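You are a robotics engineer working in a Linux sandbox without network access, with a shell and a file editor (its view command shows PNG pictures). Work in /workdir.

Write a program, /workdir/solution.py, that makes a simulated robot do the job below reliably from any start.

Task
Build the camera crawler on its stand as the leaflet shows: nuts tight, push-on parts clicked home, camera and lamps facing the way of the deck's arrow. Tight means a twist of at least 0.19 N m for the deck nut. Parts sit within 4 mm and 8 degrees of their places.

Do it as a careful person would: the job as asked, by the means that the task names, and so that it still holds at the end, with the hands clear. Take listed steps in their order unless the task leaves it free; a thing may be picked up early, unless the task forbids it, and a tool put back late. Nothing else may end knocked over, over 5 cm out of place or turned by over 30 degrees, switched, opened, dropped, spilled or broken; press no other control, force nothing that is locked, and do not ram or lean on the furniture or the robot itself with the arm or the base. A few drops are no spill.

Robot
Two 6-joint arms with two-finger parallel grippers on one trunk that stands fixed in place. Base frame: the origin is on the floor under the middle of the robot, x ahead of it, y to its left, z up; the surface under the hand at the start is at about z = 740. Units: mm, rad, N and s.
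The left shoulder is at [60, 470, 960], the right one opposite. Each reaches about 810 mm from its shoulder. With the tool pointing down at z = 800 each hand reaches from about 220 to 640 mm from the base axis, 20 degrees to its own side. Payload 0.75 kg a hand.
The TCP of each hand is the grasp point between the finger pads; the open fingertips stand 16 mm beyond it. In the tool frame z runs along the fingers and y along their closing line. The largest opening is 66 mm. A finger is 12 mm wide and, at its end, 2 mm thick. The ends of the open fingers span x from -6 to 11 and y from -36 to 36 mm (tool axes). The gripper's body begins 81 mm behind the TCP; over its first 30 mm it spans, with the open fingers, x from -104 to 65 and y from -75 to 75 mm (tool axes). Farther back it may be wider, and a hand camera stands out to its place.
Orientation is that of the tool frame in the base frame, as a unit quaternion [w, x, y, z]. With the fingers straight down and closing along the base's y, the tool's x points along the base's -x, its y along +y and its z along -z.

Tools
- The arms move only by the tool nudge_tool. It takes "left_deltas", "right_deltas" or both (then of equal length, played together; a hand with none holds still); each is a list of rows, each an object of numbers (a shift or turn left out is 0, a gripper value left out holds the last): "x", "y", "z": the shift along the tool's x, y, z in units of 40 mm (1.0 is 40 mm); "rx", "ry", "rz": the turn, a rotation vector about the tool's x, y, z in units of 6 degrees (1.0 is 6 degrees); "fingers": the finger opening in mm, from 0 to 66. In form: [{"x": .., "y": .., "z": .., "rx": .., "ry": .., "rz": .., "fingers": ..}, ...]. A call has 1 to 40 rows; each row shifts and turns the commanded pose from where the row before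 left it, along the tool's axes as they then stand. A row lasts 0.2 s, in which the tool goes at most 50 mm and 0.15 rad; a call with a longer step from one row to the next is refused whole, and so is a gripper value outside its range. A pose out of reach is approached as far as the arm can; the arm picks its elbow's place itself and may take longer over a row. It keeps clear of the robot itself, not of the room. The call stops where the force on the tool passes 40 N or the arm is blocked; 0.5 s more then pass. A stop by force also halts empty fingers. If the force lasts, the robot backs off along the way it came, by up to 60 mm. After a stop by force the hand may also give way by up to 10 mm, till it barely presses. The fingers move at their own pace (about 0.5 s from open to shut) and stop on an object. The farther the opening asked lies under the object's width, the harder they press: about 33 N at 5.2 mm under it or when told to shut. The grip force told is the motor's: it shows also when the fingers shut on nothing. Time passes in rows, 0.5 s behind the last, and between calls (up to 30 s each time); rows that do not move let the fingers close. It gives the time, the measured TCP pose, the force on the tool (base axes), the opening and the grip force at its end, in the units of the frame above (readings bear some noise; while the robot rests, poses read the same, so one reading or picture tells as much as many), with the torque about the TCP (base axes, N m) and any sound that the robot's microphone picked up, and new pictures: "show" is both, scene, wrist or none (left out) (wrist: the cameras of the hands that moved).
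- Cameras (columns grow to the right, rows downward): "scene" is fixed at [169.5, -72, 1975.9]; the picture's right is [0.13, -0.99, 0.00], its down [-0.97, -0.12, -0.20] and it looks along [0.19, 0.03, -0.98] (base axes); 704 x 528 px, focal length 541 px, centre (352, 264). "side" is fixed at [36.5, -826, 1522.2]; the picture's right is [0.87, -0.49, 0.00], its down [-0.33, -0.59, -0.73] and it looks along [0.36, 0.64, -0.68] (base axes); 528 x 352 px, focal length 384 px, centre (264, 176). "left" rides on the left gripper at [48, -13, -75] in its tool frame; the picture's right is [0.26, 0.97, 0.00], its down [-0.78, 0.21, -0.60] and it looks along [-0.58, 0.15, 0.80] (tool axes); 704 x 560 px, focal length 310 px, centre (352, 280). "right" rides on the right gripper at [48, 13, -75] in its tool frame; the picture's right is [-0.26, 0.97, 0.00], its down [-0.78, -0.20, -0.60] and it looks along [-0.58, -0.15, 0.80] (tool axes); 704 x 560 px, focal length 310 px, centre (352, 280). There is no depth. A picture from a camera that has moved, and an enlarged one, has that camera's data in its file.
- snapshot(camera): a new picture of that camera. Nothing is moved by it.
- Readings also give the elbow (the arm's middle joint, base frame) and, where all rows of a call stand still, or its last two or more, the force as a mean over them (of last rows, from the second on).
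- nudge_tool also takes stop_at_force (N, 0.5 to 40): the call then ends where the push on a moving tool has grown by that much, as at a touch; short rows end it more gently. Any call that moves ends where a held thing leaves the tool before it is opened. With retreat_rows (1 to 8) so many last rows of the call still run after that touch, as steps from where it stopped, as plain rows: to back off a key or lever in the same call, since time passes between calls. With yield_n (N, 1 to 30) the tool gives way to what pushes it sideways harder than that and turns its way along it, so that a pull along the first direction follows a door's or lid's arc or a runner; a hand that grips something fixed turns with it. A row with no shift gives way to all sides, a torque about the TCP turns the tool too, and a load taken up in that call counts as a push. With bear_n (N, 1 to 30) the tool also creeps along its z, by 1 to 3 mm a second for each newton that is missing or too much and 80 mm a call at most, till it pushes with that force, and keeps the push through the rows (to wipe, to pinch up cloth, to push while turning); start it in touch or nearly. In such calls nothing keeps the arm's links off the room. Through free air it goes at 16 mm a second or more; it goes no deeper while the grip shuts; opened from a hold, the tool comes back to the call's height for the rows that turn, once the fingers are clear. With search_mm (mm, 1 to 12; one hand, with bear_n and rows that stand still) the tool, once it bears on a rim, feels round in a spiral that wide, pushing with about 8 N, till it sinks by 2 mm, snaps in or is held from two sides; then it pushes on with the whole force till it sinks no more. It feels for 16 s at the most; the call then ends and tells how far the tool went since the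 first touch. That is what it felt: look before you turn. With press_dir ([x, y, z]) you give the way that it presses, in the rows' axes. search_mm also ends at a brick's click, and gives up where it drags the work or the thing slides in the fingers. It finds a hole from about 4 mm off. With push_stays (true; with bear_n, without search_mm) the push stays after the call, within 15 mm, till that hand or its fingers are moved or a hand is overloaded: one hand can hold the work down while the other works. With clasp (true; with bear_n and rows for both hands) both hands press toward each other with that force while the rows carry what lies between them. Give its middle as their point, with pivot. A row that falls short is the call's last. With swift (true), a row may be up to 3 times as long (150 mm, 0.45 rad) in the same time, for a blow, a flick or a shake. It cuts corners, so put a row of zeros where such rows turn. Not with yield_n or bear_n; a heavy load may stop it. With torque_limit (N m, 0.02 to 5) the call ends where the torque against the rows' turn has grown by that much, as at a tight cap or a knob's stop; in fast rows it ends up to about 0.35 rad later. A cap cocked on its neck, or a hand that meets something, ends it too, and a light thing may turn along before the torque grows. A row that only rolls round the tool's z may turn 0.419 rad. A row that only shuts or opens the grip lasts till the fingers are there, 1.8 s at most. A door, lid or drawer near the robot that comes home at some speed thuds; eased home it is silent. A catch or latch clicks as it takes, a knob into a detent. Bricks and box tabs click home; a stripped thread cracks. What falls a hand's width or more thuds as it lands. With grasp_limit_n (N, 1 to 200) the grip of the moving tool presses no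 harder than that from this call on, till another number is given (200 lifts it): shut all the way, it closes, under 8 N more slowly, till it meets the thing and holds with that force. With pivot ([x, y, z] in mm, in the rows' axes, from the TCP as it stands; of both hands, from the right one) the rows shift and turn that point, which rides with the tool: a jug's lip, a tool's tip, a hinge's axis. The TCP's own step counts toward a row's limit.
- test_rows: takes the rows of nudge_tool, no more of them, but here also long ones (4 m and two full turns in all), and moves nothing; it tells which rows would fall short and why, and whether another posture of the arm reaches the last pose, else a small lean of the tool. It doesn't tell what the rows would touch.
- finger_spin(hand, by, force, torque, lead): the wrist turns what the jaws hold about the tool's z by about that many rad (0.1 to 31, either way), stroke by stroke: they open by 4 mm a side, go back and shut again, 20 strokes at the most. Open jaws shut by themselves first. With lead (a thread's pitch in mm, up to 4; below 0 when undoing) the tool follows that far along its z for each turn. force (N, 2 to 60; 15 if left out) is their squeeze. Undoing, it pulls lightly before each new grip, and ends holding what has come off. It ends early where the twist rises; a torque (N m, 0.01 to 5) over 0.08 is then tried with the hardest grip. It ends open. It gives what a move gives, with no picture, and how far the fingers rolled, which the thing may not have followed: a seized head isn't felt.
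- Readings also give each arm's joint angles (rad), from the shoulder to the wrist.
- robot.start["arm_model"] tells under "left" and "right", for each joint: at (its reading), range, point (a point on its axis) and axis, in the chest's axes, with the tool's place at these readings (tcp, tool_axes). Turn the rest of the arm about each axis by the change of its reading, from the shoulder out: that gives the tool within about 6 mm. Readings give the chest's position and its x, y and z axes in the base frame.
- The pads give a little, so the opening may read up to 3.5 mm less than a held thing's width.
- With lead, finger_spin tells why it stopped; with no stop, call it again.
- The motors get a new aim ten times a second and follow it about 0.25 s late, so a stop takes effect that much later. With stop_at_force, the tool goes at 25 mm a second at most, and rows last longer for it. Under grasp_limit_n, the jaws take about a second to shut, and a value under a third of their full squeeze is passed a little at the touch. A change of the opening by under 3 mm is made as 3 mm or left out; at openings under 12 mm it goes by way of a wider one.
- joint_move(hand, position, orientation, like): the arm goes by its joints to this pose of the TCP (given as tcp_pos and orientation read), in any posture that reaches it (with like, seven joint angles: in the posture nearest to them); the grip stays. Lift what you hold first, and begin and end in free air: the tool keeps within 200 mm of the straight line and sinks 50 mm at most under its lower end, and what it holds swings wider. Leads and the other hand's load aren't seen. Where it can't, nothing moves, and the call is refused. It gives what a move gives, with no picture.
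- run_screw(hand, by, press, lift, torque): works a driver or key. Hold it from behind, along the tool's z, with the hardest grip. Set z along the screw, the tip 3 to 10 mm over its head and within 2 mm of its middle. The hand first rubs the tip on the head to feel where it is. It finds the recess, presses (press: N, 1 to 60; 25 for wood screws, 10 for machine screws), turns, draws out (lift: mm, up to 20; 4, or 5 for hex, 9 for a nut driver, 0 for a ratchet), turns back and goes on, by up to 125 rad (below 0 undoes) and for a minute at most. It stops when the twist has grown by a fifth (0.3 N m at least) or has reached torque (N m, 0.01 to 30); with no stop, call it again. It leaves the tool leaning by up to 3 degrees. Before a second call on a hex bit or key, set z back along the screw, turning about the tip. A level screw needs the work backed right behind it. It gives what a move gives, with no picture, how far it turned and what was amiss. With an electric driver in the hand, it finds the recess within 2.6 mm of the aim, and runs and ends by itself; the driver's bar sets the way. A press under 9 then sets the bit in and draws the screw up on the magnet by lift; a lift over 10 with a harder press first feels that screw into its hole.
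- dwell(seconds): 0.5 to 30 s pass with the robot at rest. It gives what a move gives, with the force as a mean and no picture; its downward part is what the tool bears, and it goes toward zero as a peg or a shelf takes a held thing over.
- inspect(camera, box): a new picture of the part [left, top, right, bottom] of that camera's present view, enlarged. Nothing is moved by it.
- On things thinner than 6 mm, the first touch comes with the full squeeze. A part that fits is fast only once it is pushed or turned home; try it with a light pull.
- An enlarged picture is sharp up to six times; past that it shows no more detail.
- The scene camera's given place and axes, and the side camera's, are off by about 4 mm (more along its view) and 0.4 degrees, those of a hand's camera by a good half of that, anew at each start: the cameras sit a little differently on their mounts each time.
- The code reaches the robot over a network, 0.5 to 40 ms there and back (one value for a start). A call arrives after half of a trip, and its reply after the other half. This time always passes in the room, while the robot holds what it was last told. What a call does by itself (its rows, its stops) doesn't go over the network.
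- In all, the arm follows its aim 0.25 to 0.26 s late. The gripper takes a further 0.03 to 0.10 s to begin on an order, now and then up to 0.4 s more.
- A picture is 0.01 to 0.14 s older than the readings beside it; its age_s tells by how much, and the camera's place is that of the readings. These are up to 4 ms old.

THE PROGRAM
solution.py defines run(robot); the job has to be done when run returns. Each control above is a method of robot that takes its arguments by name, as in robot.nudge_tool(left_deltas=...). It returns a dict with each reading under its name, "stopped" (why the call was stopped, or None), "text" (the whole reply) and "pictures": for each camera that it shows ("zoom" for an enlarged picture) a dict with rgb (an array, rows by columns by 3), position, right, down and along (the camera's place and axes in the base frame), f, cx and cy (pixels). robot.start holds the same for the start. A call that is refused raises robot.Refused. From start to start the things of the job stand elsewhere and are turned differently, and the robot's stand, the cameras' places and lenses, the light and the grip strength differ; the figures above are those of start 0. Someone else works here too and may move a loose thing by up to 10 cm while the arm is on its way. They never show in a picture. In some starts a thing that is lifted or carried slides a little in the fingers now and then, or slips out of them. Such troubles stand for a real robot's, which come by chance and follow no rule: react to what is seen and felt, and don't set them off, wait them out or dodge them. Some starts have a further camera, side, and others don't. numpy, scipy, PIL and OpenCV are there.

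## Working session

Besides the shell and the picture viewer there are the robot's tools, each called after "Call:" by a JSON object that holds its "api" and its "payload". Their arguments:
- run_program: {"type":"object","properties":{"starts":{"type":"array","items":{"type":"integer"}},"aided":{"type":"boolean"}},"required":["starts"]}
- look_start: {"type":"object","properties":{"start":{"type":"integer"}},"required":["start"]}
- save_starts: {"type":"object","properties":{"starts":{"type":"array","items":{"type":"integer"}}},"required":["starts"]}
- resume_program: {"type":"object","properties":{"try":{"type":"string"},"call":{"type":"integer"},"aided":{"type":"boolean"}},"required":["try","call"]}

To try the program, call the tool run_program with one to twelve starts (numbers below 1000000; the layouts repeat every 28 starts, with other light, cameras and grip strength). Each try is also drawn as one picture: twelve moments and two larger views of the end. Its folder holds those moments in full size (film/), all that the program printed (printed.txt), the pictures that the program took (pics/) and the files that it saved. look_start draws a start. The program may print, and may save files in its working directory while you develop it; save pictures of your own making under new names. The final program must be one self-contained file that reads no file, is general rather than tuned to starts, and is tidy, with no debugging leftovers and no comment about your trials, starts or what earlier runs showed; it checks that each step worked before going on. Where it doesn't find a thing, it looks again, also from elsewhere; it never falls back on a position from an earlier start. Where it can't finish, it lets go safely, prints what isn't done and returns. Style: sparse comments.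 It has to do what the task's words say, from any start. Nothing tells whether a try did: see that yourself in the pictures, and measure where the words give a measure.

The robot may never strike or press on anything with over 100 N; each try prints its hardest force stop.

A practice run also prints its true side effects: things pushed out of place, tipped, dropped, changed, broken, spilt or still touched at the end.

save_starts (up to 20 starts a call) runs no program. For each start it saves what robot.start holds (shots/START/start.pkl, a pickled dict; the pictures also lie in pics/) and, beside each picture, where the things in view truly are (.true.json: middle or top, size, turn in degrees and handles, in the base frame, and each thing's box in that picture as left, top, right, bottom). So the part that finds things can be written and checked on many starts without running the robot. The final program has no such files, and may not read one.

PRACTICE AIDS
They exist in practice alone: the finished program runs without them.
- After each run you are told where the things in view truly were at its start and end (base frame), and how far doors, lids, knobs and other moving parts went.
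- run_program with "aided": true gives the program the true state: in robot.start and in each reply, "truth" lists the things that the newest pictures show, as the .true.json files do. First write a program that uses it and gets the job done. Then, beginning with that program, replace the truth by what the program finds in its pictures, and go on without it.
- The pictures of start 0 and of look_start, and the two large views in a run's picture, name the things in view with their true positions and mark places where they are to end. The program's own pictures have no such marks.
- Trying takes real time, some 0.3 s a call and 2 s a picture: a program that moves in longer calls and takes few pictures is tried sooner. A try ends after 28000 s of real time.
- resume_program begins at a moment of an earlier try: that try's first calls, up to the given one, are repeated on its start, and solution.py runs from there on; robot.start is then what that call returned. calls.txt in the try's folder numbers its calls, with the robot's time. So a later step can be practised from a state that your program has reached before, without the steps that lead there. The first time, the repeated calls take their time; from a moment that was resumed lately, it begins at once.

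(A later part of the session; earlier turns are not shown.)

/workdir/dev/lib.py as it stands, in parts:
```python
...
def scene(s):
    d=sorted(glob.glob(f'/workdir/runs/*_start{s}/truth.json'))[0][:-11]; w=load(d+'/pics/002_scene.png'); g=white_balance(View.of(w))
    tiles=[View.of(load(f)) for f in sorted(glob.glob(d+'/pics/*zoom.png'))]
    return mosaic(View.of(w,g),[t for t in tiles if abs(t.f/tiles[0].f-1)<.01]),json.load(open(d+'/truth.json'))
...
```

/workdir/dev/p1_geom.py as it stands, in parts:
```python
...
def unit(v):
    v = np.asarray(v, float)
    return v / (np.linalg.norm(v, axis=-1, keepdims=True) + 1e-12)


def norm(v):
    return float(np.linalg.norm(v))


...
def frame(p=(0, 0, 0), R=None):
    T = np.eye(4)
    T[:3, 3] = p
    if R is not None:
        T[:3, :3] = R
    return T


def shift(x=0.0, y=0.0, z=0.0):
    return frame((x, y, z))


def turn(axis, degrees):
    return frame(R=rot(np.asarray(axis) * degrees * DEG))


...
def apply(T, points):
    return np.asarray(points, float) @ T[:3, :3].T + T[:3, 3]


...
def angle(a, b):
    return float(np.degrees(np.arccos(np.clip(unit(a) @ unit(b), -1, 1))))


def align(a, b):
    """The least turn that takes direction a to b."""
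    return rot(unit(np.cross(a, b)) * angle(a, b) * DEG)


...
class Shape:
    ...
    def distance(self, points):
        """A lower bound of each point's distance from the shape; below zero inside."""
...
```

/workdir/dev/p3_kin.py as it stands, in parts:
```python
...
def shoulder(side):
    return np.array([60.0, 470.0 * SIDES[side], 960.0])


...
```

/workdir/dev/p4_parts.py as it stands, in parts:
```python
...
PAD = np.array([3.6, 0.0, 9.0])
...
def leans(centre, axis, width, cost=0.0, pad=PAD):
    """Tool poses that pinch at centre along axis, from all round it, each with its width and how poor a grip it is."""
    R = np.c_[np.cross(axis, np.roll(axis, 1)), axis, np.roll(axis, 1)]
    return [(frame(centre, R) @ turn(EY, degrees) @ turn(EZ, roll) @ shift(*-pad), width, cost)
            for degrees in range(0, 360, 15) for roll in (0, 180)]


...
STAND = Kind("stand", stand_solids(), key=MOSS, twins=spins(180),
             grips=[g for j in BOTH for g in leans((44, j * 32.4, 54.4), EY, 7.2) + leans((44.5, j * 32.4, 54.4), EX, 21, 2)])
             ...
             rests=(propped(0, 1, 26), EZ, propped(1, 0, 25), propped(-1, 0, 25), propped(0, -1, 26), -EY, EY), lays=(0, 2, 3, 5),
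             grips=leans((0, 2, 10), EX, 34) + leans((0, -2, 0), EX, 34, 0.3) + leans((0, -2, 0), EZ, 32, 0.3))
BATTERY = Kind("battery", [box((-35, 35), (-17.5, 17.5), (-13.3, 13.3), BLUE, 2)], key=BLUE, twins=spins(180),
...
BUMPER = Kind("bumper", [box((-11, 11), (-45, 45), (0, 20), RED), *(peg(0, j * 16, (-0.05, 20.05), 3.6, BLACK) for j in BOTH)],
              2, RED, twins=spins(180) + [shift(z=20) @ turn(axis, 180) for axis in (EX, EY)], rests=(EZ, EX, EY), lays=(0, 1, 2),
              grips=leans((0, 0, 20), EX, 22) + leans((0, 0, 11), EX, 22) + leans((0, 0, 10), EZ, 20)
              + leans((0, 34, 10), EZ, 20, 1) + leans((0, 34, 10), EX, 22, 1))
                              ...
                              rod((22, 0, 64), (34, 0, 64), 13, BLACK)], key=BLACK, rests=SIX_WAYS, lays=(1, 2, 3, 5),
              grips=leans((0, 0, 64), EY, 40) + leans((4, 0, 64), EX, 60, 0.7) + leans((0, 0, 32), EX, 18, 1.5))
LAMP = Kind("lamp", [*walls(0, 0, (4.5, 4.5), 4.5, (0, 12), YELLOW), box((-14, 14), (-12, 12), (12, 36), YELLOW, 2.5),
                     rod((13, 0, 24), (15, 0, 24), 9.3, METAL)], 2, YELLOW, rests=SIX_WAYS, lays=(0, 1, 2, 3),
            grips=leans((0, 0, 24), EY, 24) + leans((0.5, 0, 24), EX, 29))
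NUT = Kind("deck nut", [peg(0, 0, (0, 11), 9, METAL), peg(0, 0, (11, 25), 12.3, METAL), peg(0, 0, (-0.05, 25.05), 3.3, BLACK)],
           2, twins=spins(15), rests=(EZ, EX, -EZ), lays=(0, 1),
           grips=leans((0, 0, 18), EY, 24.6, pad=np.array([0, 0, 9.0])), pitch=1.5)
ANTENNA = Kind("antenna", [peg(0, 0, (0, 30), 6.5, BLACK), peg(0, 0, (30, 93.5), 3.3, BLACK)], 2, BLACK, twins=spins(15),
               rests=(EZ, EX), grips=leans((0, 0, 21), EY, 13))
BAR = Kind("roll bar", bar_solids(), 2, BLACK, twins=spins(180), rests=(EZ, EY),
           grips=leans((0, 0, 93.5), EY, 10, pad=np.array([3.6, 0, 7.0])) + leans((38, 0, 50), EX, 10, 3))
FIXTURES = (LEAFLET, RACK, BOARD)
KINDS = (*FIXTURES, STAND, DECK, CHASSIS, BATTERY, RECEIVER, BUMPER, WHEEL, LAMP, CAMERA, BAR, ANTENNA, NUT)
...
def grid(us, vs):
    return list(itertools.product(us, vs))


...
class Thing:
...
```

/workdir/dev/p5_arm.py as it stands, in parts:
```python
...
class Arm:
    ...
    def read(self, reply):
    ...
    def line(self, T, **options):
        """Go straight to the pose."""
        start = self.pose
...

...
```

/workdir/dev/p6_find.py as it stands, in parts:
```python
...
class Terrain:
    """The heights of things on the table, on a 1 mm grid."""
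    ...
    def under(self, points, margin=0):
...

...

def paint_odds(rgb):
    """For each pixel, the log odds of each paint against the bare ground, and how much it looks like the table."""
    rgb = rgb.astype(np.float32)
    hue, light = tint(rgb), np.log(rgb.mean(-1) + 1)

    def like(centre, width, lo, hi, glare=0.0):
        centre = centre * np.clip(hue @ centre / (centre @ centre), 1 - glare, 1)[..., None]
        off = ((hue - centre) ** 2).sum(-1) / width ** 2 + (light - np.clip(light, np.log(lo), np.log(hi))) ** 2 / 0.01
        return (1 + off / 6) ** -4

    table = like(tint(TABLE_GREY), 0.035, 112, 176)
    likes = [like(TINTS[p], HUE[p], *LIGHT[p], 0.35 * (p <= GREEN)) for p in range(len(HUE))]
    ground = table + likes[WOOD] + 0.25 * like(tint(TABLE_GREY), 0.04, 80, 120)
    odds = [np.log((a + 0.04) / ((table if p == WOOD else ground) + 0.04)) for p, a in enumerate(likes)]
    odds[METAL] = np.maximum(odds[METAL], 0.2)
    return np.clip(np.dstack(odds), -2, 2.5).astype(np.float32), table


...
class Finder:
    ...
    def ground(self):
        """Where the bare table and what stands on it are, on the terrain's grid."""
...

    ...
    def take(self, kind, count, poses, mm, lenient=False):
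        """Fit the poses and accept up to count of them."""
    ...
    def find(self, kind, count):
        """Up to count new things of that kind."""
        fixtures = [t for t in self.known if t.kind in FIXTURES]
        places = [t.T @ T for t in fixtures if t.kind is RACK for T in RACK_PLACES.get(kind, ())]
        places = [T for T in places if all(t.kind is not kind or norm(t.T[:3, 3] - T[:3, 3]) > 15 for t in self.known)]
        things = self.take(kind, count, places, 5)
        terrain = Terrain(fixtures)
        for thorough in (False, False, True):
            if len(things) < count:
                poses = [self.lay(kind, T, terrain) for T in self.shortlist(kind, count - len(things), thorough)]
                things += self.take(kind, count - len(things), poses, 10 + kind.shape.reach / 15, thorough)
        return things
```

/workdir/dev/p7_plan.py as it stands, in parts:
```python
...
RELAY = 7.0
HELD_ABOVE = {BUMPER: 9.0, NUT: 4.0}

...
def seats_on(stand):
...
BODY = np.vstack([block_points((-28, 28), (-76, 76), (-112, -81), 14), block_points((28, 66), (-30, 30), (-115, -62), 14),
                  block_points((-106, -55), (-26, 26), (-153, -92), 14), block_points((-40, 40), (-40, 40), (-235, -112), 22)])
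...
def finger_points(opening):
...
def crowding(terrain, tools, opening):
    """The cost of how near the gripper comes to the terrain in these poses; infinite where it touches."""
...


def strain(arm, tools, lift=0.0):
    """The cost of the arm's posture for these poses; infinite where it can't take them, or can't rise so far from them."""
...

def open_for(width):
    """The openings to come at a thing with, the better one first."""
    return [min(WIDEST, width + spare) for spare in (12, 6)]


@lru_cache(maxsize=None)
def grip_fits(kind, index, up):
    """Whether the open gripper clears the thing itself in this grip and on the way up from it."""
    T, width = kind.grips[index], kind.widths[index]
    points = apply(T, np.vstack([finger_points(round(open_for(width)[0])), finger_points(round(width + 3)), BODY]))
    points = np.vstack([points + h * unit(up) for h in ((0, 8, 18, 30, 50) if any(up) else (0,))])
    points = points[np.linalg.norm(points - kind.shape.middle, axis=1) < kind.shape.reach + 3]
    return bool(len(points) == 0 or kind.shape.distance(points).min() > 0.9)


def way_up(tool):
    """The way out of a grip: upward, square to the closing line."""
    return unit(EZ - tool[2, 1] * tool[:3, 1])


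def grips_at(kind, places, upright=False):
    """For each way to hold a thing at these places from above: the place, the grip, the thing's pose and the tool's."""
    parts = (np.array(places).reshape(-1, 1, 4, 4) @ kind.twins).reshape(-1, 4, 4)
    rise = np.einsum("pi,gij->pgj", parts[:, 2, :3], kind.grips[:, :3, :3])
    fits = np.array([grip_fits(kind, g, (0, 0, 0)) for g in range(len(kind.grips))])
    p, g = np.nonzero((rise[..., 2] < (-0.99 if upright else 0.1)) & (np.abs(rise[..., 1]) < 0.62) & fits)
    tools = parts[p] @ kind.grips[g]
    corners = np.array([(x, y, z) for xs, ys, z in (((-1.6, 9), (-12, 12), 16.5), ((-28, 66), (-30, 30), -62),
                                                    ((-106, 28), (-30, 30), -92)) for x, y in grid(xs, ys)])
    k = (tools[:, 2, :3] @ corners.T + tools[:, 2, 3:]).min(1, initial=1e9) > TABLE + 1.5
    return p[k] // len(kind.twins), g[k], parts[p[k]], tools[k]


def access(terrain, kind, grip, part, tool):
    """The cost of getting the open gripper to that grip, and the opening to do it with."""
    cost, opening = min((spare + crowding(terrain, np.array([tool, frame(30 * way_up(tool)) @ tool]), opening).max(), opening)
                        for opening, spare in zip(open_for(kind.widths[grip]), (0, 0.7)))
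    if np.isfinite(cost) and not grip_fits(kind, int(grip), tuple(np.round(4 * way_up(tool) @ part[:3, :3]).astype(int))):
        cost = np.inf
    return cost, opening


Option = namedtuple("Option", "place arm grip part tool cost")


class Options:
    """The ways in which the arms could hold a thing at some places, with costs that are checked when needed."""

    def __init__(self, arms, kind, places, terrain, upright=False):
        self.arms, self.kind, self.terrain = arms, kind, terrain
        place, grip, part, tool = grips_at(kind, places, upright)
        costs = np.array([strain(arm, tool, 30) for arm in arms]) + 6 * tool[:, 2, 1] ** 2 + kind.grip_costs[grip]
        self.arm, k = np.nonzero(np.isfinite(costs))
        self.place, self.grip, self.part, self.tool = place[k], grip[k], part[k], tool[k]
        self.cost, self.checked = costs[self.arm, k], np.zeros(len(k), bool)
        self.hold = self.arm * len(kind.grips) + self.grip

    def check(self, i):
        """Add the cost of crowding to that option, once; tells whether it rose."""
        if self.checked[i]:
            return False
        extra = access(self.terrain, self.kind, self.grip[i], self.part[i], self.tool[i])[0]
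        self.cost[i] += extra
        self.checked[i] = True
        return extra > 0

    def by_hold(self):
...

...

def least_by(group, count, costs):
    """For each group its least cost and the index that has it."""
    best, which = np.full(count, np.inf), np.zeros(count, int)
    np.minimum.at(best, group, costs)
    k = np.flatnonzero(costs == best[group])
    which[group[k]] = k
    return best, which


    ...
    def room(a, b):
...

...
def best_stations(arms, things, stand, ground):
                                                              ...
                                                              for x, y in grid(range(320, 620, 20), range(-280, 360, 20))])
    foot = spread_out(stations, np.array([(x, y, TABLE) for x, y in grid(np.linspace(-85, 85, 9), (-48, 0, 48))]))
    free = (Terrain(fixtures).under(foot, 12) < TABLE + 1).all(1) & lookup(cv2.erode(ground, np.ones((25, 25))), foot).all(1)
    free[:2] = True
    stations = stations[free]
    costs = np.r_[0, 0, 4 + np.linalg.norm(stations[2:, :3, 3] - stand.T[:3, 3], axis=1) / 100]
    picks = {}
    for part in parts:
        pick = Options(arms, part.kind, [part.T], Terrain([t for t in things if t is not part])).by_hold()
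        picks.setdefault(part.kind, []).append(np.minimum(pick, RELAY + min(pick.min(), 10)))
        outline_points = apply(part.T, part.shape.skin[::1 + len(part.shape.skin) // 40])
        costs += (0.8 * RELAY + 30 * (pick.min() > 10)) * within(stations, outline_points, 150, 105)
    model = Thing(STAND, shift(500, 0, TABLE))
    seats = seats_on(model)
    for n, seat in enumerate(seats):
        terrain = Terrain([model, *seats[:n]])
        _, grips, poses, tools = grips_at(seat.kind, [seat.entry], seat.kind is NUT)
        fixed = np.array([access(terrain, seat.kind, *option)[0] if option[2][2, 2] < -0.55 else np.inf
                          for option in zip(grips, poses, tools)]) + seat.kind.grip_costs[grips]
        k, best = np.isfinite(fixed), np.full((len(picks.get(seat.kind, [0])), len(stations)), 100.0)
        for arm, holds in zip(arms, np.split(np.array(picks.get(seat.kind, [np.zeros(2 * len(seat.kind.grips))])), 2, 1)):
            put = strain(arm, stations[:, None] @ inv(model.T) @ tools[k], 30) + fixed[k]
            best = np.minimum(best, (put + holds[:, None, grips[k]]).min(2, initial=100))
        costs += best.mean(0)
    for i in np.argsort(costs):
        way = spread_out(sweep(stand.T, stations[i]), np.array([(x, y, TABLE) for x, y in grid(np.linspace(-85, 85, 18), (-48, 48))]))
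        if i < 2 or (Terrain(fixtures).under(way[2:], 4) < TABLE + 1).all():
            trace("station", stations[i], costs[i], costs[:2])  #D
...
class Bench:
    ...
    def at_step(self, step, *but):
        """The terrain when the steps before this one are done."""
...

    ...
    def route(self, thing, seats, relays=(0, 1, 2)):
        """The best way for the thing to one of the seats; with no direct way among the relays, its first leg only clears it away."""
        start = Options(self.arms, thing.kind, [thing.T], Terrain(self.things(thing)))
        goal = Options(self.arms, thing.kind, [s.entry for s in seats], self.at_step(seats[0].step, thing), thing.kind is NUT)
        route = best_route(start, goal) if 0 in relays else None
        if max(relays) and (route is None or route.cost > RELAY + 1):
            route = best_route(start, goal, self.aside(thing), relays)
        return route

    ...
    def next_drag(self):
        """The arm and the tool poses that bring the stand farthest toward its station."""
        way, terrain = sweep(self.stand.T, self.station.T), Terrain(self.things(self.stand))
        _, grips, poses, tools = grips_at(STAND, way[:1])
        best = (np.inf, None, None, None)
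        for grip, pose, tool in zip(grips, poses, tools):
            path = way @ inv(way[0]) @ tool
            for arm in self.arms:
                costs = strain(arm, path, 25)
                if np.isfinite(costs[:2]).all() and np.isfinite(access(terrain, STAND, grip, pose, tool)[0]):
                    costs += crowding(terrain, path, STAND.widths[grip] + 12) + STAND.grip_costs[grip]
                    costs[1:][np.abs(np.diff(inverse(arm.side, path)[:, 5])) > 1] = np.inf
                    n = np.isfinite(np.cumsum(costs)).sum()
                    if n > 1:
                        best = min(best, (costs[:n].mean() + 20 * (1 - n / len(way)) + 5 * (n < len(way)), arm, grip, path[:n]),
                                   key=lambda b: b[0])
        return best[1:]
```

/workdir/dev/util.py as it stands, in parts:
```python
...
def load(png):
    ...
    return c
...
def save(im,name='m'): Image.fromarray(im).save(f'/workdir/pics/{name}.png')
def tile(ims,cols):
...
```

```bash
cd /workdir/dev; cat > t22.py <<'E'
from lib import *
model=Thing(STAND,shift(500,0,TABLE)); seats=seats_on(model)
for n,seat in enumerate(seats):
    terrain=Terrain([model,*seats[:n]]); _,grips,poses,tools=grips_at(seat.kind,[seat.entry],seat.kind is NUT)
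    out={}
    for g,p,t in zip(grips,poses,tools):
        c,o=access(terrain,seat.kind,g,p,t)
        if np.isfinite(c): out.setdefault(int(g//48),set()).add((round(angle(t[:3,2],-EZ)),round(float(c),1)))
    print(seat.kind.name,{k:sorted(v) for k,v in out.items()})
class A:
    def __init__(s,side): s.side=side; s.offsets=np.zeros(6)
arms=[A('left'),A('right')]
for s in range(28):
    th=[Thing(KINDS[k],T) for k,T in pickle.load(open(f'/tmp/found{s}.pkl','rb'))]; out=[]
    for t in th:
        if t.kind in FIXTURES: continue
        o=Options(arms,t.kind,[t.T],Terrain([x for x in th if x is not t])); n=len(o.cost); c=o.by_hold().min()
        if c>4: out.append(f'{t.kind.name} {t.T[:3,3].round()} up{t.T[2,:3].round(1)} n{n} {c:.1f}')
    print(s,out)
E
python3 t22.py
```

```text
chassis {0: [(0, 0.0), (15, 0.0), (30, 0.0), (45, 0.0)]}
wheel unit {0: [(0, 0.0), (15, 0.0), (15, 3.3)]}
wheel unit {0: [(0, 0.0), (15, 0.0), (15, 3.3)]}
wheel unit {0: [(0, 0.0), (15, 0.0), (15, 3.3)]}
wheel unit {0: [(0, 0.0), (15, 0.0), (15, 3.3)]}
battery {0: [(0, 0.0), (15, 0.0), (45, 0.6)]}
bumper {}
bumper {}
deck {0: [(0, 0.0), (15, 0.0), (30, 0.0), (45, 0.0)], 1: [(0, 0.0), (15, 0.0), (30, 0.0), (45, 0.0), (60, 1.0)]}
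deck nut {0: [(0, 0.0)]}
deck nut {0: [(0, 0.0)]}
receiver {0: [(0, 0.0), (15, 0.0), (30, 0.6), (45, 0.6), (45, 1.6), (60, 0.6), (75, 0.6), (90, 2.6)], 2: [(0, 0.6), (15, 0.6), (30, 0.6), (45, 0.6), (60, 0.6), (75, 0.6), (90, 2.6)]}
mast camera {0: [(0, 0.0), (15, 0.0), (30, 0.0), (45, 0.0), (60, 0.0), (75, 1.0)], 1: [(0, 0.0), (15, 0.0), (30, 0.0), (45, 0.0), (60, 0.0), (75, 0.0), (90, 0.0), (90, 1.0)]}
lamp {0: [(0, 0.0), (15, 0.0), (30, 0.6), (45, 0.6), (60, 0.6), (75, 0.6), (75, 1.3), (90, 3.3)], 1: [(0, 1.3), (15, 0.0), (15, 1.3), (30, 0.0), (30, 2.3), (45, 0.0), (45, 2.3), (60, 0.0), (75, 0.0), (75, 2.6)]}
lamp {0: [(0, 0.0), (15, 0.0), (30, 0.6), (45, 0.6), (60, 0.6), (75, 0.6), (75, 1.3), (90, 3.3)], 1: [(0, 1.3), (15, 0.0), (15, 1.3), (30, 0.0), (30, 2.3), (45, 0.0), (45, 2.3), (60, 0.0), (75, 0.0), (75, 2.6)]}
antenna {0: [(0, 0.0), (0, 0.6), (0, 1.0), (0, 1.3), (0, 1.6), (0, 2.6), (0, 3.3), (0, 4.3), (15, 0.0), (15, 0.6), (15, 1.0), (15, 1.3), (15, 2.6), (15, 3.3), (15, 4.3), (30, 0.0), (30, 0.6), (30, 1.0), (30, 1.3), (30, 1.6), (30, 2.3), (30, 3.3), (30, 3.6), (30, 4.3), (45, 0.0), (45, 0.6), (45, 1.3), (45, 2.3), (45, 3.3), (45, 4.3), (60, 0.0), (60, 0.6), (60, 2.3), (60, 2.6), (60, 3.3), (75, 0.6)]}
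antenna {0: [(0, 0.0), (0, 0.6), (0, 1.0), (0, 2.6), (0, 3.3), (0, 4.3), (15, 0.0), (15, 0.6), (15, 1.0), (15, 1.3), (15, 1.6), (15, 3.3), (15, 3.6), (15, 4.3), (30, 0.0), (30, 0.6), (30, 1.3), (30, 2.3), (30, 3.3), (30, 4.3), (45, 0.0), (45, 0.6), (45, 1.3), (45, 2.3), (45, 3.3), (60, 0.0), (60, 0.6), (60, 2.3), (60, 2.6), (60, 3.3), (75, 0.6)]}
roll bar {0: [(0, 0.0), (15, 0.0), (30, 0.0), (45, 0.0), (45, 1.0), (60, 0.0), (75, 0.0), (75, 1.6)]}
roll bar {0: [(0, 0.0), (15, 0.0), (30, 0.0), (45, 0.0), (45, 1.0), (60, 0.0), (75, 0.0), (75, 1.6)]}
0 ['wheel unit [ 657. -449.  761.] up[0.  0.5 0.9] n0 inf', 'lamp [ 536. -343.  761.] up[ 0.1  1.  -0. ] n15 inf']
1 ['lamp [ 361. -285.  761.] up[ 0.  1. -0.] n15 inf']
2 ['wheel unit [626. -97. 786.] up[-0.  0.  1.] n0 inf', 'lamp [ 497. -368.  751.] up[ 0.  1. -0.] n2 inf']
3 []
4 ['bumper [ 780. -463.  738.] up[-0.  0.  1.] n2 inf', 'lamp [605. -48. 752.] up[-0. -1. -0.] n0 inf']
5 ['stand [527.  12. 740.] up[-0. -0.  1.] n9 4.7', 'wheel unit [628. -33. 762.] up[0.1 0.5 0.9] n0 inf', 'lamp [ 415. -313.  761.] up[ 0.  1. -0.] n15 inf']
6 ['lamp [ 621. -119.  751.] up[-0.1  1.  -0. ] n0 inf']
7 ['bumper [575. -87. 739.] up[-0.  0.  1.] n0 inf', 'lamp [347. -24. 751.] up[ 0.1  1.  -0.1] n0 inf', 'lamp [389. -75. 751.] up[-0.1  1.  -0.1] n0 inf']
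8 ['wheel unit [ 677. -386.  762.] up[ 0.   0.4 -0.9] n0 inf', 'lamp [ 597. -352.  761.] up[-0.  1. -0.] n12 inf']
9 ['wheel unit [607.  23. 762.] up[-0.1  0.4  0.9] n0 inf']
10 ['wheel unit [641. -97. 785.] up[ 0. -0.  1.] n0 inf', 'lamp [ 353. -167.  761.] up[ 0.  1. -0.] n15 inf']
11 ['wheel unit [636. 100. 786.] up[-0.  0.  1.] n0 inf', 'wheel unit [636.  12. 786.] up[-0.  0.  1.] n0 inf', 'wheel unit [546.  13. 786.] up[0.1 0.  1. ] n0 inf', 'lamp [314. -45. 752.] up[0. 1. 0.] n15 inf']
12 []
13 ['deck nut [623. -79. 739.] up[ 0. -0.  1.] n30 inf']
14 ['wheel unit [ 690. -209.  762.] up[-0.   0.5  0.9] n0 inf', 'lamp [480. -10. 761.] up[-0.1  1.  -0. ] n12 inf']
15 ['stand [577.  41. 740.] up[0. 0. 1.] n0 inf', 'wheel unit [ 708. -226.  762.] up[0.1 0.5 0.9] n0 inf', 'wheel unit [ 563. -453.  763.] up[0.9 0.4 0. ] n7 inf', 'lamp [ 445. -453.  752.] up[-0.  1. -0.] n12 inf']
16 ['stand [586.  -8. 740.] up[-0. -0.  1.] n0 inf', 'wheel unit [ 706. -408.  762.] up[-0.   0.5  0.9] n0 inf', 'mast camera [ 593. -195.  759.] up[ 0.  1. -0.] n10 inf']
17 ['lamp [ 640. -114.  752.] up[-0.1  1.  -0. ] n1 inf']
18 []
19 ['wheel unit [ 616. -286.  773.] up[0.9 0.3 0.2] n4 inf', 'lamp [ 412. -443.  752.] up[-0.1  1.   0.1] n5 inf']
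20 ['mast camera [ 675. -408.  759.] up[0. 1. 0.] n0 inf']
21 ['lamp [318. -51. 752.] up[-0.1  1.  -0.1] n0 inf']
22 ['wheel unit [448.   8. 762.] up[0.  0.4 0.9] n0 inf', 'lamp [ 340. -551.  752.] up[ 0.   1.  -0.1] n0 inf', 'mast camera [ 745. -536.  759.] up[-0.  1.  0.] n0 inf']
23 ['wheel unit [578. -45. 764.] up[0.  0.6 0.8] n0 inf', 'wheel unit [ 684. -314.  778.] up[-0. -0.  1.] n0 inf', 'lamp [574.  41. 751.] up[-0.  1. -0.] n3 inf', 'deck nut [658. -70. 749.] up[ 0. -0.  1.] n20 inf', 'deck nut [ 680. -239.  749.] up[ 0. -0.  1.] n58 inf']
24 ['wheel unit [640. -45. 787.] up[-0.  -0.1  1. ] n0 inf', 'wheel unit [553.  27. 763.] up[0.9 0.4 0.1] n0 inf', 'lamp [647.  93. 752.] up[ 0.  1. -0.] n0 inf', 'deck nut [642.  37. 740.] up[-0. -0.  1.] n16 inf']
25 ['wheel unit [ 682. -183.  762.] up[-0.2  0.4  0.9] n0 inf', 'deck nut [852. 332. 752.] up[ 1.   0.  -0.1] n0 inf']
26 ['wheel unit [ 722. -304.  762.] up[-0.   0.4  0.9] n0 inf']
27 ['wheel unit [ 641. -108.  786.] up[-0.  0.  1.] n0 inf']
```

```bash
cd /workdir/dev; python3 - <<'E'
s=open('p7_plan.py').read()
a=s.index('def open_for'); b=s.index('Option = namedtuple')
s=s[:a]+'''@lru_cache(maxsize=None)
def clears(kind, hold, opening, up):
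    """Whether the open gripper, at this pose on the thing, clears the thing itself, also on its way up."""
    points = apply(np.reshape(hold, (4, 4)), np.vstack([finger_points(opening), BODY]))
    points = np.vstack([points + h * unit(up) for h in ((0, 8, 18, 30, 50) if any(up) else (0,))])
    points = points[np.linalg.norm(points - kind.shape.middle, axis=1) < kind.shape.reach + 3]
    return bool(len(points) == 0 or kind.shape.distance(points).min() > 0.9)


@lru_cache
def sound_grips(kind):
    return np.array([clears(kind, tuple(T.ravel()), round(width + 3), (0, 0, 0)) for T, width in zip(kind.grips, kind.widths)])


def way_up(tool):
    """The way out of a grip: upward, square to the closing line."""
    return unit(EZ - tool[2, 1] * tool[:3, 1])


def grips_at(kind, places, upright=False, skews=(0,)):
    """For each way to hold a thing at these places from above: the place, the grip, the thing's pose, the tool's and a cost.
    Skewed fingers turn the thing as they shut."""
    parts = (np.array(places).reshape(-1, 1, 4, 4) @ kind.twins).reshape(-1, 4, 4)
    rise = np.einsum("pi,gij->pgj", parts[:, 2, :3], kind.grips[:, :3, :3])
    p, g = np.nonzero((rise[..., 2] < (-0.99 if upright else 0.1)) & (np.abs(rise[..., 1]) < 0.62) & sound_grips(kind))
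    p, g, skew = np.repeat(p, len(skews)), np.repeat(g, len(skews)), np.tile(skews, len(p))
    tools = parts[p] @ kind.grips[g] @ frame(PAD)
    tools[:, :3, :3] = Rotation.from_rotvec(np.outer(skew * DEG, EZ)).as_matrix() @ tools[:, :3, :3]
    tools = tools @ frame(-PAD)
    corners = np.array([(x, y, z) for xs, ys, z in (((-1.6, 9), (-12, 12), 16.5), ((-28, 66), (-30, 30), -62),
                                                    ((-106, 28), (-30, 30), -92)) for x, y in grid(xs, ys)])
    k = (tools[:, 2, :3] @ corners.T + tools[:, 2, 3:]).min(1, initial=1e9) > TABLE + 1.5
    costs = 6 * tools[:, 2, 1] ** 2 + kind.grip_costs[g] + (skew / 14) ** 2
    return p[k] // len(kind.twins), g[k], parts[p[k]], tools[k], costs[k]


def access(terrain, kind, grip, part, tool, letting_go=False):
    """The cost of getting the open gripper to that grip or away from it, and the opening to do it with."""
    hold, up = tuple((inv(part) @ tool).round(2).ravel()), tuple(np.round(4 * way_up(tool) @ part[:3, :3]))
    poses, best = np.array([tool, frame(30 * way_up(tool)) @ tool]), (np.inf, WIDEST)
    for spare, cost in ((14, 0), (24, 0.1), (7, 0.7), (3.4, 1.5))[:3 + letting_go]:
        opening = round(min(WIDEST, kind.widths[grip] + spare))
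        if cost < best[0]:
            cost += crowding(terrain, poses, opening).max()
            if cost < best[0] and clears(kind, hold, opening, up):
                best = cost, opening
    return best


'''+s[b:]
a=s.index('    def __init__(self, arms, kind, places, terrain, upright'); b=s.index('        self.arm, k = np.nonzero')
s=s[:a]+'''    def __init__(self, arms, kind, places, terrain, seated=False, skews=(0,)):
        self.arms, self.kind, self.terrain, self.seated = arms, kind, terrain, seated
        place, grip, part, tool, costs = grips_at(kind, places, seated and kind is NUT, skews)
        costs = np.array([strain(arm, tool, 30) for arm in arms]) + costs
'''+s[b:]
s=s.replace("self.part[i], self.tool[i])[0]","self.part[i], self.tool[i], self.seated)[0]")
s=s.replace("HELD_ABOVE = {BUMPER: 9.0, NUT: 4.0}","SKEWS = (0, -15, 15, -30, 30)\nHELD_ABOVE = {BUMPER: 14.0, NUT: 4.0}")
s=s.replace("pick = Options(arms, part.kind, [part.T], Terrain([t for t in things if t is not part])).by_hold()","pick = ways_to_take(arms, part, Terrain([t for t in things if t is not part])).by_hold()")
s=s.replace('''def least_by(''','''def ways_to_take(arms, thing, terrain):
    options = Options(arms, thing.kind, [thing.T], terrain)
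    if options.by_hold().min() > 2.5 and thing.kind not in (NUT, ANTENNA, BAR):
        options = Options(arms, thing.kind, [thing.T], terrain, skews=SKEWS)
    return options


def least_by(''')
s=s.replace('''        _, grips, poses, tools = grips_at(seat.kind, [seat.entry], seat.kind is NUT)
        fixed = np.array([access(terrain, seat.kind, *option)[0] if option[2][2, 2] < -0.55 else np.inf
                          for option in zip(grips, poses, tools)]) + seat.kind.grip_costs[grips]
''','''        _, grips, poses, tools, fixed = grips_at(seat.kind, [seat.entry], seat.kind is NUT)
        fixed += [access(terrain, seat.kind, *option, True)[0] if option[2][2, 2] < -0.45 else np.inf
                  for option in zip(grips, poses, tools)]
''')
s=s.replace("start = Options(self.arms, thing.kind, [thing.T], Terrain(self.things(thing)))","start = ways_to_take(self.arms, thing, Terrain(self.things(thing)))")
s=s.replace("self.at_step(seats[0].step, thing), thing.kind is NUT)","self.at_step(seats[0].step, thing), True)")
s=s.replace('''                if low.any() or Options(self.arms, part.kind, [part.T], terrain).by_hold().min() > \\
                        Options(self.arms, part.kind, [part.T], Terrain(self.things(part))).by_hold().min() + 4:
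''','''                now, then = (ways_to_take(self.arms, part, t).by_hold().min() for t in (Terrain(self.things(part)), terrain))
                if low.any() or then > now + 4:
''')
s=s.replace('''        _, grips, poses, tools = grips_at(STAND, way[:1])
''','')
s=s.replace("for grip, pose, tool in zip(grips, poses, tools):","for _, grip, pose, tool, cost in zip(*grips_at(STAND, way[:1], skews=SKEWS)):")
s=s.replace("+ STAND.grip_costs[grip]","+ cost")
open('p7_plan.py','w').write(s)

s=open('p4_parts.py').read()
s=s.replace('''grips=leans((0, 2, 10), EX, 34) + leans((0, -2, 0), EX, 34, 0.3) + leans((0, -2, 0), EZ, 32, 0.3))''',
'''grips=leans((0, 2, 10), EX, 34) + leans((0, 0, 12.5), EX, 34, 0.4) + leans((0, -2, 0), EX, 34, 0.3)
             + leans((0, -2, 0), EZ, 32, 0.3)
             + [g for x, z in ((0, 26), (26, 0), (0, -26), (-26, 0)) for g in leans((x, 41.6, z), EY, 20, 3)])''')
s=s.replace("grips=leans((0, 0, 20), EX, 22) +","grips=leans((0, 0, 21.5), EX, 22) +")
s=s.replace("grips=leans((0, 0, 24), EY, 24) + leans((0.5, 0, 24), EX, 29))","grips=leans((0, 0, 24), EY, 24) + leans((0.5, 0, 24), EX, 29) + leans((0, 0, 18), EZ, 36, 1.5))")
s=s.replace("+ leans((0, 0, 32), EX, 18, 1.5))","+ leans((0, 0, 32), EX, 18, 1.5)\n              + leans((0, 0, 32), EY, 18, 1.5) + leans((-18, 0, 64), EZ, 36, 1))")
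open('p4_parts.py','w').write(s)

s=open('p6_find.py').read()
s=s.replace('''def paint_odds(''','''def settled(kind, T, terrain, eye):
    """The resting pose next to T, on the line of sight from eye; None where the thing isn't lying on level ground."""
    up = min((rest[2, :3] @ S[:3, :3].T for rest in kind.rests for S in kind.twins), key=lambda u: -u @ T[2, :3])
    if angle(up, T[2, :3]) > 14:
        return None
    middle = apply(T, kind.shape.middle)
    T = frame(middle, align(T[:3, :3] @ up, EZ)) @ frame(-middle) @ T
    points = apply(T, kind.shape.skin)
    low = points[:, 2].min()
    level = np.median(terrain.under(points[points[:, 2] < low + 1]))
    T = frame((middle - eye) * (level - low) / (middle - eye)[2]) @ T
    points = apply(T, kind.shape.skin)
    flat = np.ptp(terrain.under(points[points[:, 2] < level + 1], 2)) < 1 and terrain.room(points) > -0.5
    return T if flat and abs(level - low) < 14 else None


def paint_odds(''')
s=s.replace('''                things += self.take(kind, count - len(things), poses, 10 + kind.shape.reach / 15, thorough)
''','''                things += self.take(kind, count - len(things), poses, 10 + kind.shape.reach / 15, thorough)
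        for thing in things if kind not in FIXTURES else ():
            T = settled(kind, thing.T, terrain, self.view.T[:3, 3])
            thing.T = thing.T if T is None else T
''')
open('p6_find.py','w').write(s)
E
cat >> lib.py <<'E'
class A:
    def __init__(s,side): s.side=side; s.offsets=np.zeros(6)
def found(s):
    th=[Thing(KINDS[k],T) for k,T in pickle.load(open(f'/tmp/found{s}.pkl','rb'))]
    d=sorted(glob.glob(f'/workdir/runs/*_start{s}/truth.json'))[0][:-11]; eye=np.array(json.load(open(d+'/pics/002_scene.json'))['position'])
    ter=Terrain([t for t in th if t.kind in FIXTURES])
    for t in th:
        if t.kind not in FIXTURES:
            T=settled(t.kind,t.T,ter,eye); t.flat=T is not None
            if t.flat: t.T=T
    return th
E
sed -i "s|th=\[Thing(KINDS\[k\],T) for k,T in pickle.load(open(f'/tmp/found{s}.pkl','rb'))\]|th=found(s)|; s|b.loose=\[Thing.*|b.loose=found(s)|" t21.py t22.py
sed -i "s/_,grips,poses,tools=grips_at/_,grips,poses,tools,_=grips_at/; s/access(terrain,seat.kind,g,p,t)/access(terrain,seat.kind,g,p,t,True)/; s/o=Options(arms,t.kind,\[t.T\],Terrain/o=ways_to_take(arms,t,Terrain/; s/n{n} /n{n} {t.flat} /; s/if c>4/if c>6/" t22.py
time python3 t22.py | cut -c1-420
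```

```text
chassis {0: [(0, 0.0), (15, 0.0), (30, 0.0), (45, 0.0)]}
wheel unit {0: [(0, 0.0), (15, 0.0), (15, 2.7)], 1: [(0, 0.0), (15, 0.0), (15, 0.6), (15, 2.7), (30, 0.0), (30, 2.7)]}
wheel unit {0: [(0, 0.0), (15, 0.0), (15, 2.7)], 1: [(0, 0.0), (15, 0.0), (15, 0.6), (15, 2.7), (30, 0.0), (30, 2.7), (30, 3.7)]}
wheel unit {0: [(0, 0.0), (15, 0.0), (15, 2.7)], 1: [(0, 0.0), (15, 0.0), (15, 0.6), (15, 2.7), (30, 0.0), (30, 2.7)]}
wheel unit {0: [(0, 0.0), (15, 0.0), (15, 2.7)], 1: [(0, 0.0), (15, 0.0), (15, 0.6), (15, 2.7), (30, 0.0), (30, 2.7), (30, 3.7)]}
battery {0: [(0, 0.0), (15, 0.0), (30, 2.7), (45, 0.6)], 1: [(0, 2.7), (15, 2.7), (30, 2.7), (30, 3.7)], 3: [(0, 2.7), (15, 2.7), (30, 2.7), (45, 3.7)]}
bumper {0: [(0, 4.1), (15, 4.1), (30, 5.1)]}
bumper {0: [(0, 4.1), (15, 4.1), (30, 5.1)]}
deck {0: [(0, 0.0), (15, 0.0), (30, 0.0), (45, 0.0)], 1: [(0, 0.0), (15, 0.0), (30, 0.0), (45, 0.0), (60, 1.0)]}
deck nut {0: [(0, 0.0)]}
deck nut {0: [(0, 0.0)]}
receiver {0: [(0, 0.0), (15, 0.0), (15, 0.6), (30, 0.6), (45, 0.6), (45, 1.6), (60, 0.6), (75, 1.3), (75, 2.6), (90, 2.6)], 2: [(0, 0.6), (15, 0.6), (30, 0.6), (45, 0.6), (60, 0.6), (60, 2.6), (75, 2.6), (90, 2.6)]}
mast camera {0: [(0, 0.0), (15, 0.0), (30, 0.0), (45, 0.0), (60, 0.0), (75, 1.0)], 1: [(0, 0.0), (15, 0.0), (30, 0.0), (45, 0.0), (60, 0.0), (75, 0.0), (90, 0.0), (90, 1.0)]}
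lamp {0: [(0, 0.6), (15, 0.6), (30, 0.6), (45, 0.6), (60, 0.6), (75, 0.6), (75, 1.3), (90, 2.1)], 1: [(0, 1.3), (15, 0.0), (15, 1.3), (30, 0.0), (30, 2.3), (45, 0.0), (45, 2.3), (60, 0.0), (75, 0.0), (75, 0.1), (90, 2.7)]}
lamp {0: [(0, 0.6), (15, 0.6), (30, 0.6), (45, 0.6), (60, 0.6), (75, 0.6), (75, 1.3), (90, 2.1)], 1: [(0, 1.3), (15, 0.0), (15, 1.3), (30, 0.0), (30, 2.3), (45, 0.0), (45, 2.3), (60, 0.0), (75, 0.0), (75, 0.1), (90, 2.7)]}
antenna {0: [(0, 0.0), (0, 0.6), (0, 1.0), (0, 1.3), (0, 1.6), (0, 2.1), (0, 3.1), (0, 4.1), (0, 5.1), (15, 0.0), (15, 0.6), (15, 1.0), (15, 1.3), (15, 2.1), (15, 2.7), (15, 3.1), (15, 3.3), (15, 5.1), (30, 0.0), (30, 0.6), (30, 1.0), (30, 1.1), (30, 1.3), (30, 1.6), (30, 2.1), (30, 2.3), (30, 3.1), (30, 4.1), (45, 0.0), (45, 0.6), (45, 1.3), (45, 1.7), (45, 2.1), (45, 2.3), (45, 3.3), (45, 3.7), (45, 4.1), (60, 0.0)
antenna {0: [(0, 0.0), (0, 0.6), (0, 1.0), (0, 2.1), (0, 3.1), (0, 4.1), (0, 5.1), (15, 0.0), (15, 0.6), (15, 1.0), (15, 1.3), (15, 1.6), (15, 2.1), (15, 3.1), (15, 3.7), (15, 5.1), (30, 0.0), (30, 0.6), (30, 1.3), (30, 2.1), (30, 2.3), (30, 3.1), (30, 4.1), (45, 0.0), (45, 0.6), (45, 1.3), (45, 2.1), (45, 2.3), (45, 3.3), (45, 4.1), (60, 0.0), (60, 0.6), (60, 0.7), (60, 2.1), (60, 2.3), (60, 2.6), (60, 3.3), (60, 4.
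roll bar {0: [(0, 0.0), (15, 0.0), (30, 0.0), (45, 0.0), (45, 1.0), (60, 0.0), (75, 0.0), (75, 1.6)]}
roll bar {0: [(0, 0.0), (15, 0.0), (30, 0.0), (45, 0.0), (45, 1.0), (60, 0.0), (75, 0.0), (75, 1.6)]}
0 []
1 []
2 []
3 []
4 ['lamp [605. -48. 752.] up[ 0. -1.  0.] n14 True inf']
5 ['wheel unit [628. -33. 763.] up[-0.   0.4  0.9] n3 True inf']
6 []
7 ['bumper [575. -87. 740.] up[ 0. -0.  1.] n28 True inf']
8 ['wheel unit [ 675. -385.  763.] up[-0.   0.4 -0.9] n0 True inf']
9 ['wheel unit [607.  23. 763.] up[0.  0.4 0.9] n3 True inf']
10 []
11 ['wheel unit [636.  12. 787.] up[ 0. -0.  1.] n0 True inf']
12 []
13 ['deck nut [623. -78. 740.] up[-0.  0.  1.] n30 True inf']
14 ['wheel unit [ 690. -209.  763.] up[0.  0.4 0.9] n9 True inf', 'lamp [480. -10. 761.] up[0. 1. 0.] n92 True inf']
15 ['stand [577.  41. 740.] up[-0. -0.  1.] n9 True inf', 'wheel unit [ 708. -225.  763.] up[-0.   0.4  0.9] n0 True inf', 'wheel unit [ 563. -453.  764.] up[ 0.9  0.4 -0. ] n34 True inf']
16 ['stand [586.  -8. 740.] up[0. 0. 1.] n7 True 11.5', 'wheel unit [ 706. -408.  763.] up[0.  0.4 0.9] n0 True inf']
17 ['lamp [ 640. -114.  752.] up[0. 1. 0.] n7 True inf']
18 []
19 ['wheel unit [ 616. -287.  773.] up[ 0.9  0.4 -0. ] n24 True inf']
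20 []
21 []
22 ['mast camera [ 745. -536.  760.] up[0. 1. 0.] n6 True inf']
23 ['wheel unit [578. -45. 764.] up[0.  0.6 0.8] n0 False inf', 'wheel unit [ 684. -314.  778.] up[-0. -0.  1.] n15 False inf', 'deck nut [658. -70. 749.] up[ 0. -0.  1.] n20 False inf', 'deck nut [ 680. -239.  749.] up[-0.  0.  1.] n58 True inf']
24 ['wheel unit [640. -45. 787.] up[0. 0. 1.] n0 True inf', 'wheel unit [553.  27. 764.] up[ 0.9  0.4 -0. ] n0 True inf', 'lamp [647.  93. 752.] up[-0.  1.  0.] n11 True 7.0', 'deck nut [642.  37. 740.] up[0. 0. 1.] n16 True inf']
25 ['wheel unit [ 683. -182.  763.] up[0.  0.4 0.9] n3 True inf', 'deck nut [851. 332. 752.] up[ 1. -0.  0.] n0 True inf']
26 ['wheel unit [ 722. -303.  763.] up[0.  0.4 0.9] n0 True inf']
27 []
real	1m37.241s
user	1m31.992s
sys	0m1.215s
```

```bash
cd /workdir/dev; python3 - <<'E'
s=open('p4_parts.py').read()
s=s.replace("[g for x, z in ((0, 26), (26, 0), (0, -26), (-26, 0)) for g in leans((x, 41.6, z), EY, 20, 3)])",
"[(turn(EY, a) @ T, width, cost) for a in range(0, 360, 30) for T, width, cost in leans((0, 41.6, 31.5), EY, 20, 3)\n                if T[2, 2] < -0.9])")
open('p4_parts.py','w').write(s)
E
cat > t23.py <<'E'
from lib import *
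arms=[A('left'),A('right')]
for s in range(int(sys.argv[1]),28,2):
    th=found(s); out=[]; fx=Terrain([t for t in th if t.kind in FIXTURES])
    for t in th:
        if t.kind in FIXTURES or min(norm((t.T[:3,3]-shoulder(h))[:2]) for h in SIDES)<540: continue
        o=ways_to_take(arms,t,fx); n=len(o.cost); c=o.by_hold().min()
        if c>7: out.append(f'{t.kind.name} {t.T[:3,3].round()} up{t.T[2,:3].round(1)} x{t.T[:2,0].round(1)} n{n} {t.flat} {c:.1f}')
    if out: print(s,out)
E
export OMP_NUM_THREADS=1 OPENBLAS_NUM_THREADS=1; python3 t23.py 0 & python3 t23.py 1; wait
```

```text
23 ['wheel unit [578. -45. 764.] up[0.  0.6 0.8] x[-0.2  1. ] n20 False 8.9', 'deck nut [658. -70. 749.] up[ 0. -0.  1.] x[ 1. -0.] n20 False inf']
25 ['deck nut [851. 332. 752.] up[ 1. -0.  0.] x[ 0. -0.] n0 True inf']
8 ['wheel unit [ 675. -385.  763.] up[-0.   0.4 -0.9] x[-0.1 -1. ] n11 True 8.3']
16 ['stand [586.  -8. 740.] up[0. 0. 1.] x[0.8 0.6] n7 True 7.0']
22 ['mast camera [ 745. -536.  760.] up[0. 1. 0.] x[-0.6  0.8] n6 True inf']
```

```bash
cd /workdir/dev; cat > t24.py <<'E'
from lib import *
arms=[A('left'),A('right')]
for s,k in ((22,CAMERA),(23,NUT)):
    th=found(s); fx=Terrain([t for t in th if t.kind in FIXTURES])
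    for t in [t for t in th if t.kind is k][:2]:
        print(s,t.T,t.middle); o=ways_to_take(arms,t,fx)
        for i in range(min(len(o.cost),8)):
            x=o[i]; op=min(66,round(k.widths[x.grip]+7))
            print(x.grip//48,round(angle(x.tool[:3,2],-EZ)),x.tool[2,0].round(1),x.cost,fx.room(apply(x.tool,finger_points(op)),1).round(1),fx.room(apply(x.tool,BODY),9).round(1),clears(k,tuple((inv(x.part)@x.tool).ravel()),op,(0,0,0)))
v,tr=scene(25); print([t for t in tr if t['name']=='deck nut'],[t.T[:3,3] for t in found(25) if t.kind is NUT])
ims=[v.cut(np.array(p,float),60).rgb for p in [t['centre'] for t in tr if t['name']=='deck nut']+[(851,332,752)]]
v,tr=scene(23); ims+=[v.cut(np.array(p,float),60).rgb for p in [t['centre'] for t in tr if t['name']=='deck nut']+[(578,-45,764),(684,-314,778)]]
save(tile([cv2.resize(i,(330,330),interpolation=cv2.INTER_CUBIC) for i in ims],4))
E
python3 t24.py
```

```text
22 [[  -0.64    0.      0.77  744.59]
 [   0.77   -0.      0.64 -535.5 ]
 [   0.      1.      0.    760.  ]
 [   0.      0.      0.      1.  ]] [ 773.43 -506.09  760.  ]
1 45 -0.7 7.684192934162571 10.9 26.1 False
1 45 0.7 7.436325989168562 11.0 4.8 False
2 45 -0.7 4.5617980080721905 10.9 26.1 False
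2 45 -0.7 8.13267635453628 10.9 26.1 False
2 45 0.7 4.300423444574809 11.0 13.9 False
2 45 0.7 8.468576041553877 11.0 13.9 False
23 [[  1.     0.    -0.01 658.33]
 [ -0.     1.     0.01 -70.07]
 [  0.01  -0.01   1.   748.68]
 [  0.     0.     0.     1.  ]] [658.25 -69.99 761.18]
0 60 -0.9 inf -6.5 -15.5 True
0 60 -0.9 inf -15.7 -26.3 True
0 45 -0.7 inf -10.8 -1.1 True
0 45 0.7 inf -10.6 13.3 True
0 45 -0.7 inf -15.8 -1.0 True
0 45 -0.7 inf -15.8 -1.0 True
0 45 0.7 inf -9.3 -7.6 True
0 60 -0.9 inf -13.7 -26.0 True
23 [[   1.      0.      0.    680.08]
 [  -0.      1.     -0.   -238.52]
 [  -0.      0.      1.    749.05]
 [   0.      0.      0.      1.  ]] [ 680.08 -238.52  761.55]
0 60 -0.9 inf -15.5 -25.6 True
0 45 -0.7 inf -15.6 -0.4 True
0 45 0.7 inf -10.4 14.5 True
0 30 -0.5 inf -14.9 24.5 True
0 30 0.5 inf -11.2 49.6 True
0 30 -0.5 inf -13.2 37.2 True
0 30 -0.5 inf -11.4 46.5 True
0 30 0.5 inf -11.2 52.5 True
[{'name': 'deck nut', 'centre': [286.0, -31.0, 752.0], 'size': [25.0, 25.0, 25.0], 'yaw': 164.0, 'tilt': 90, 'foot_top_z': [735.0, 768.0]}, {'name': 'deck nut', 'centre': [372.0, 114.0, 752.0], 'size': [25.0, 25.0, 25.0], 'yaw': -35.0, 'tilt': 0, 'foot_top_z': [740.0, 765.0]}] [array([385.27, 108.47, 740.05]), array([850.96, 331.96, 752.3 ])]
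```

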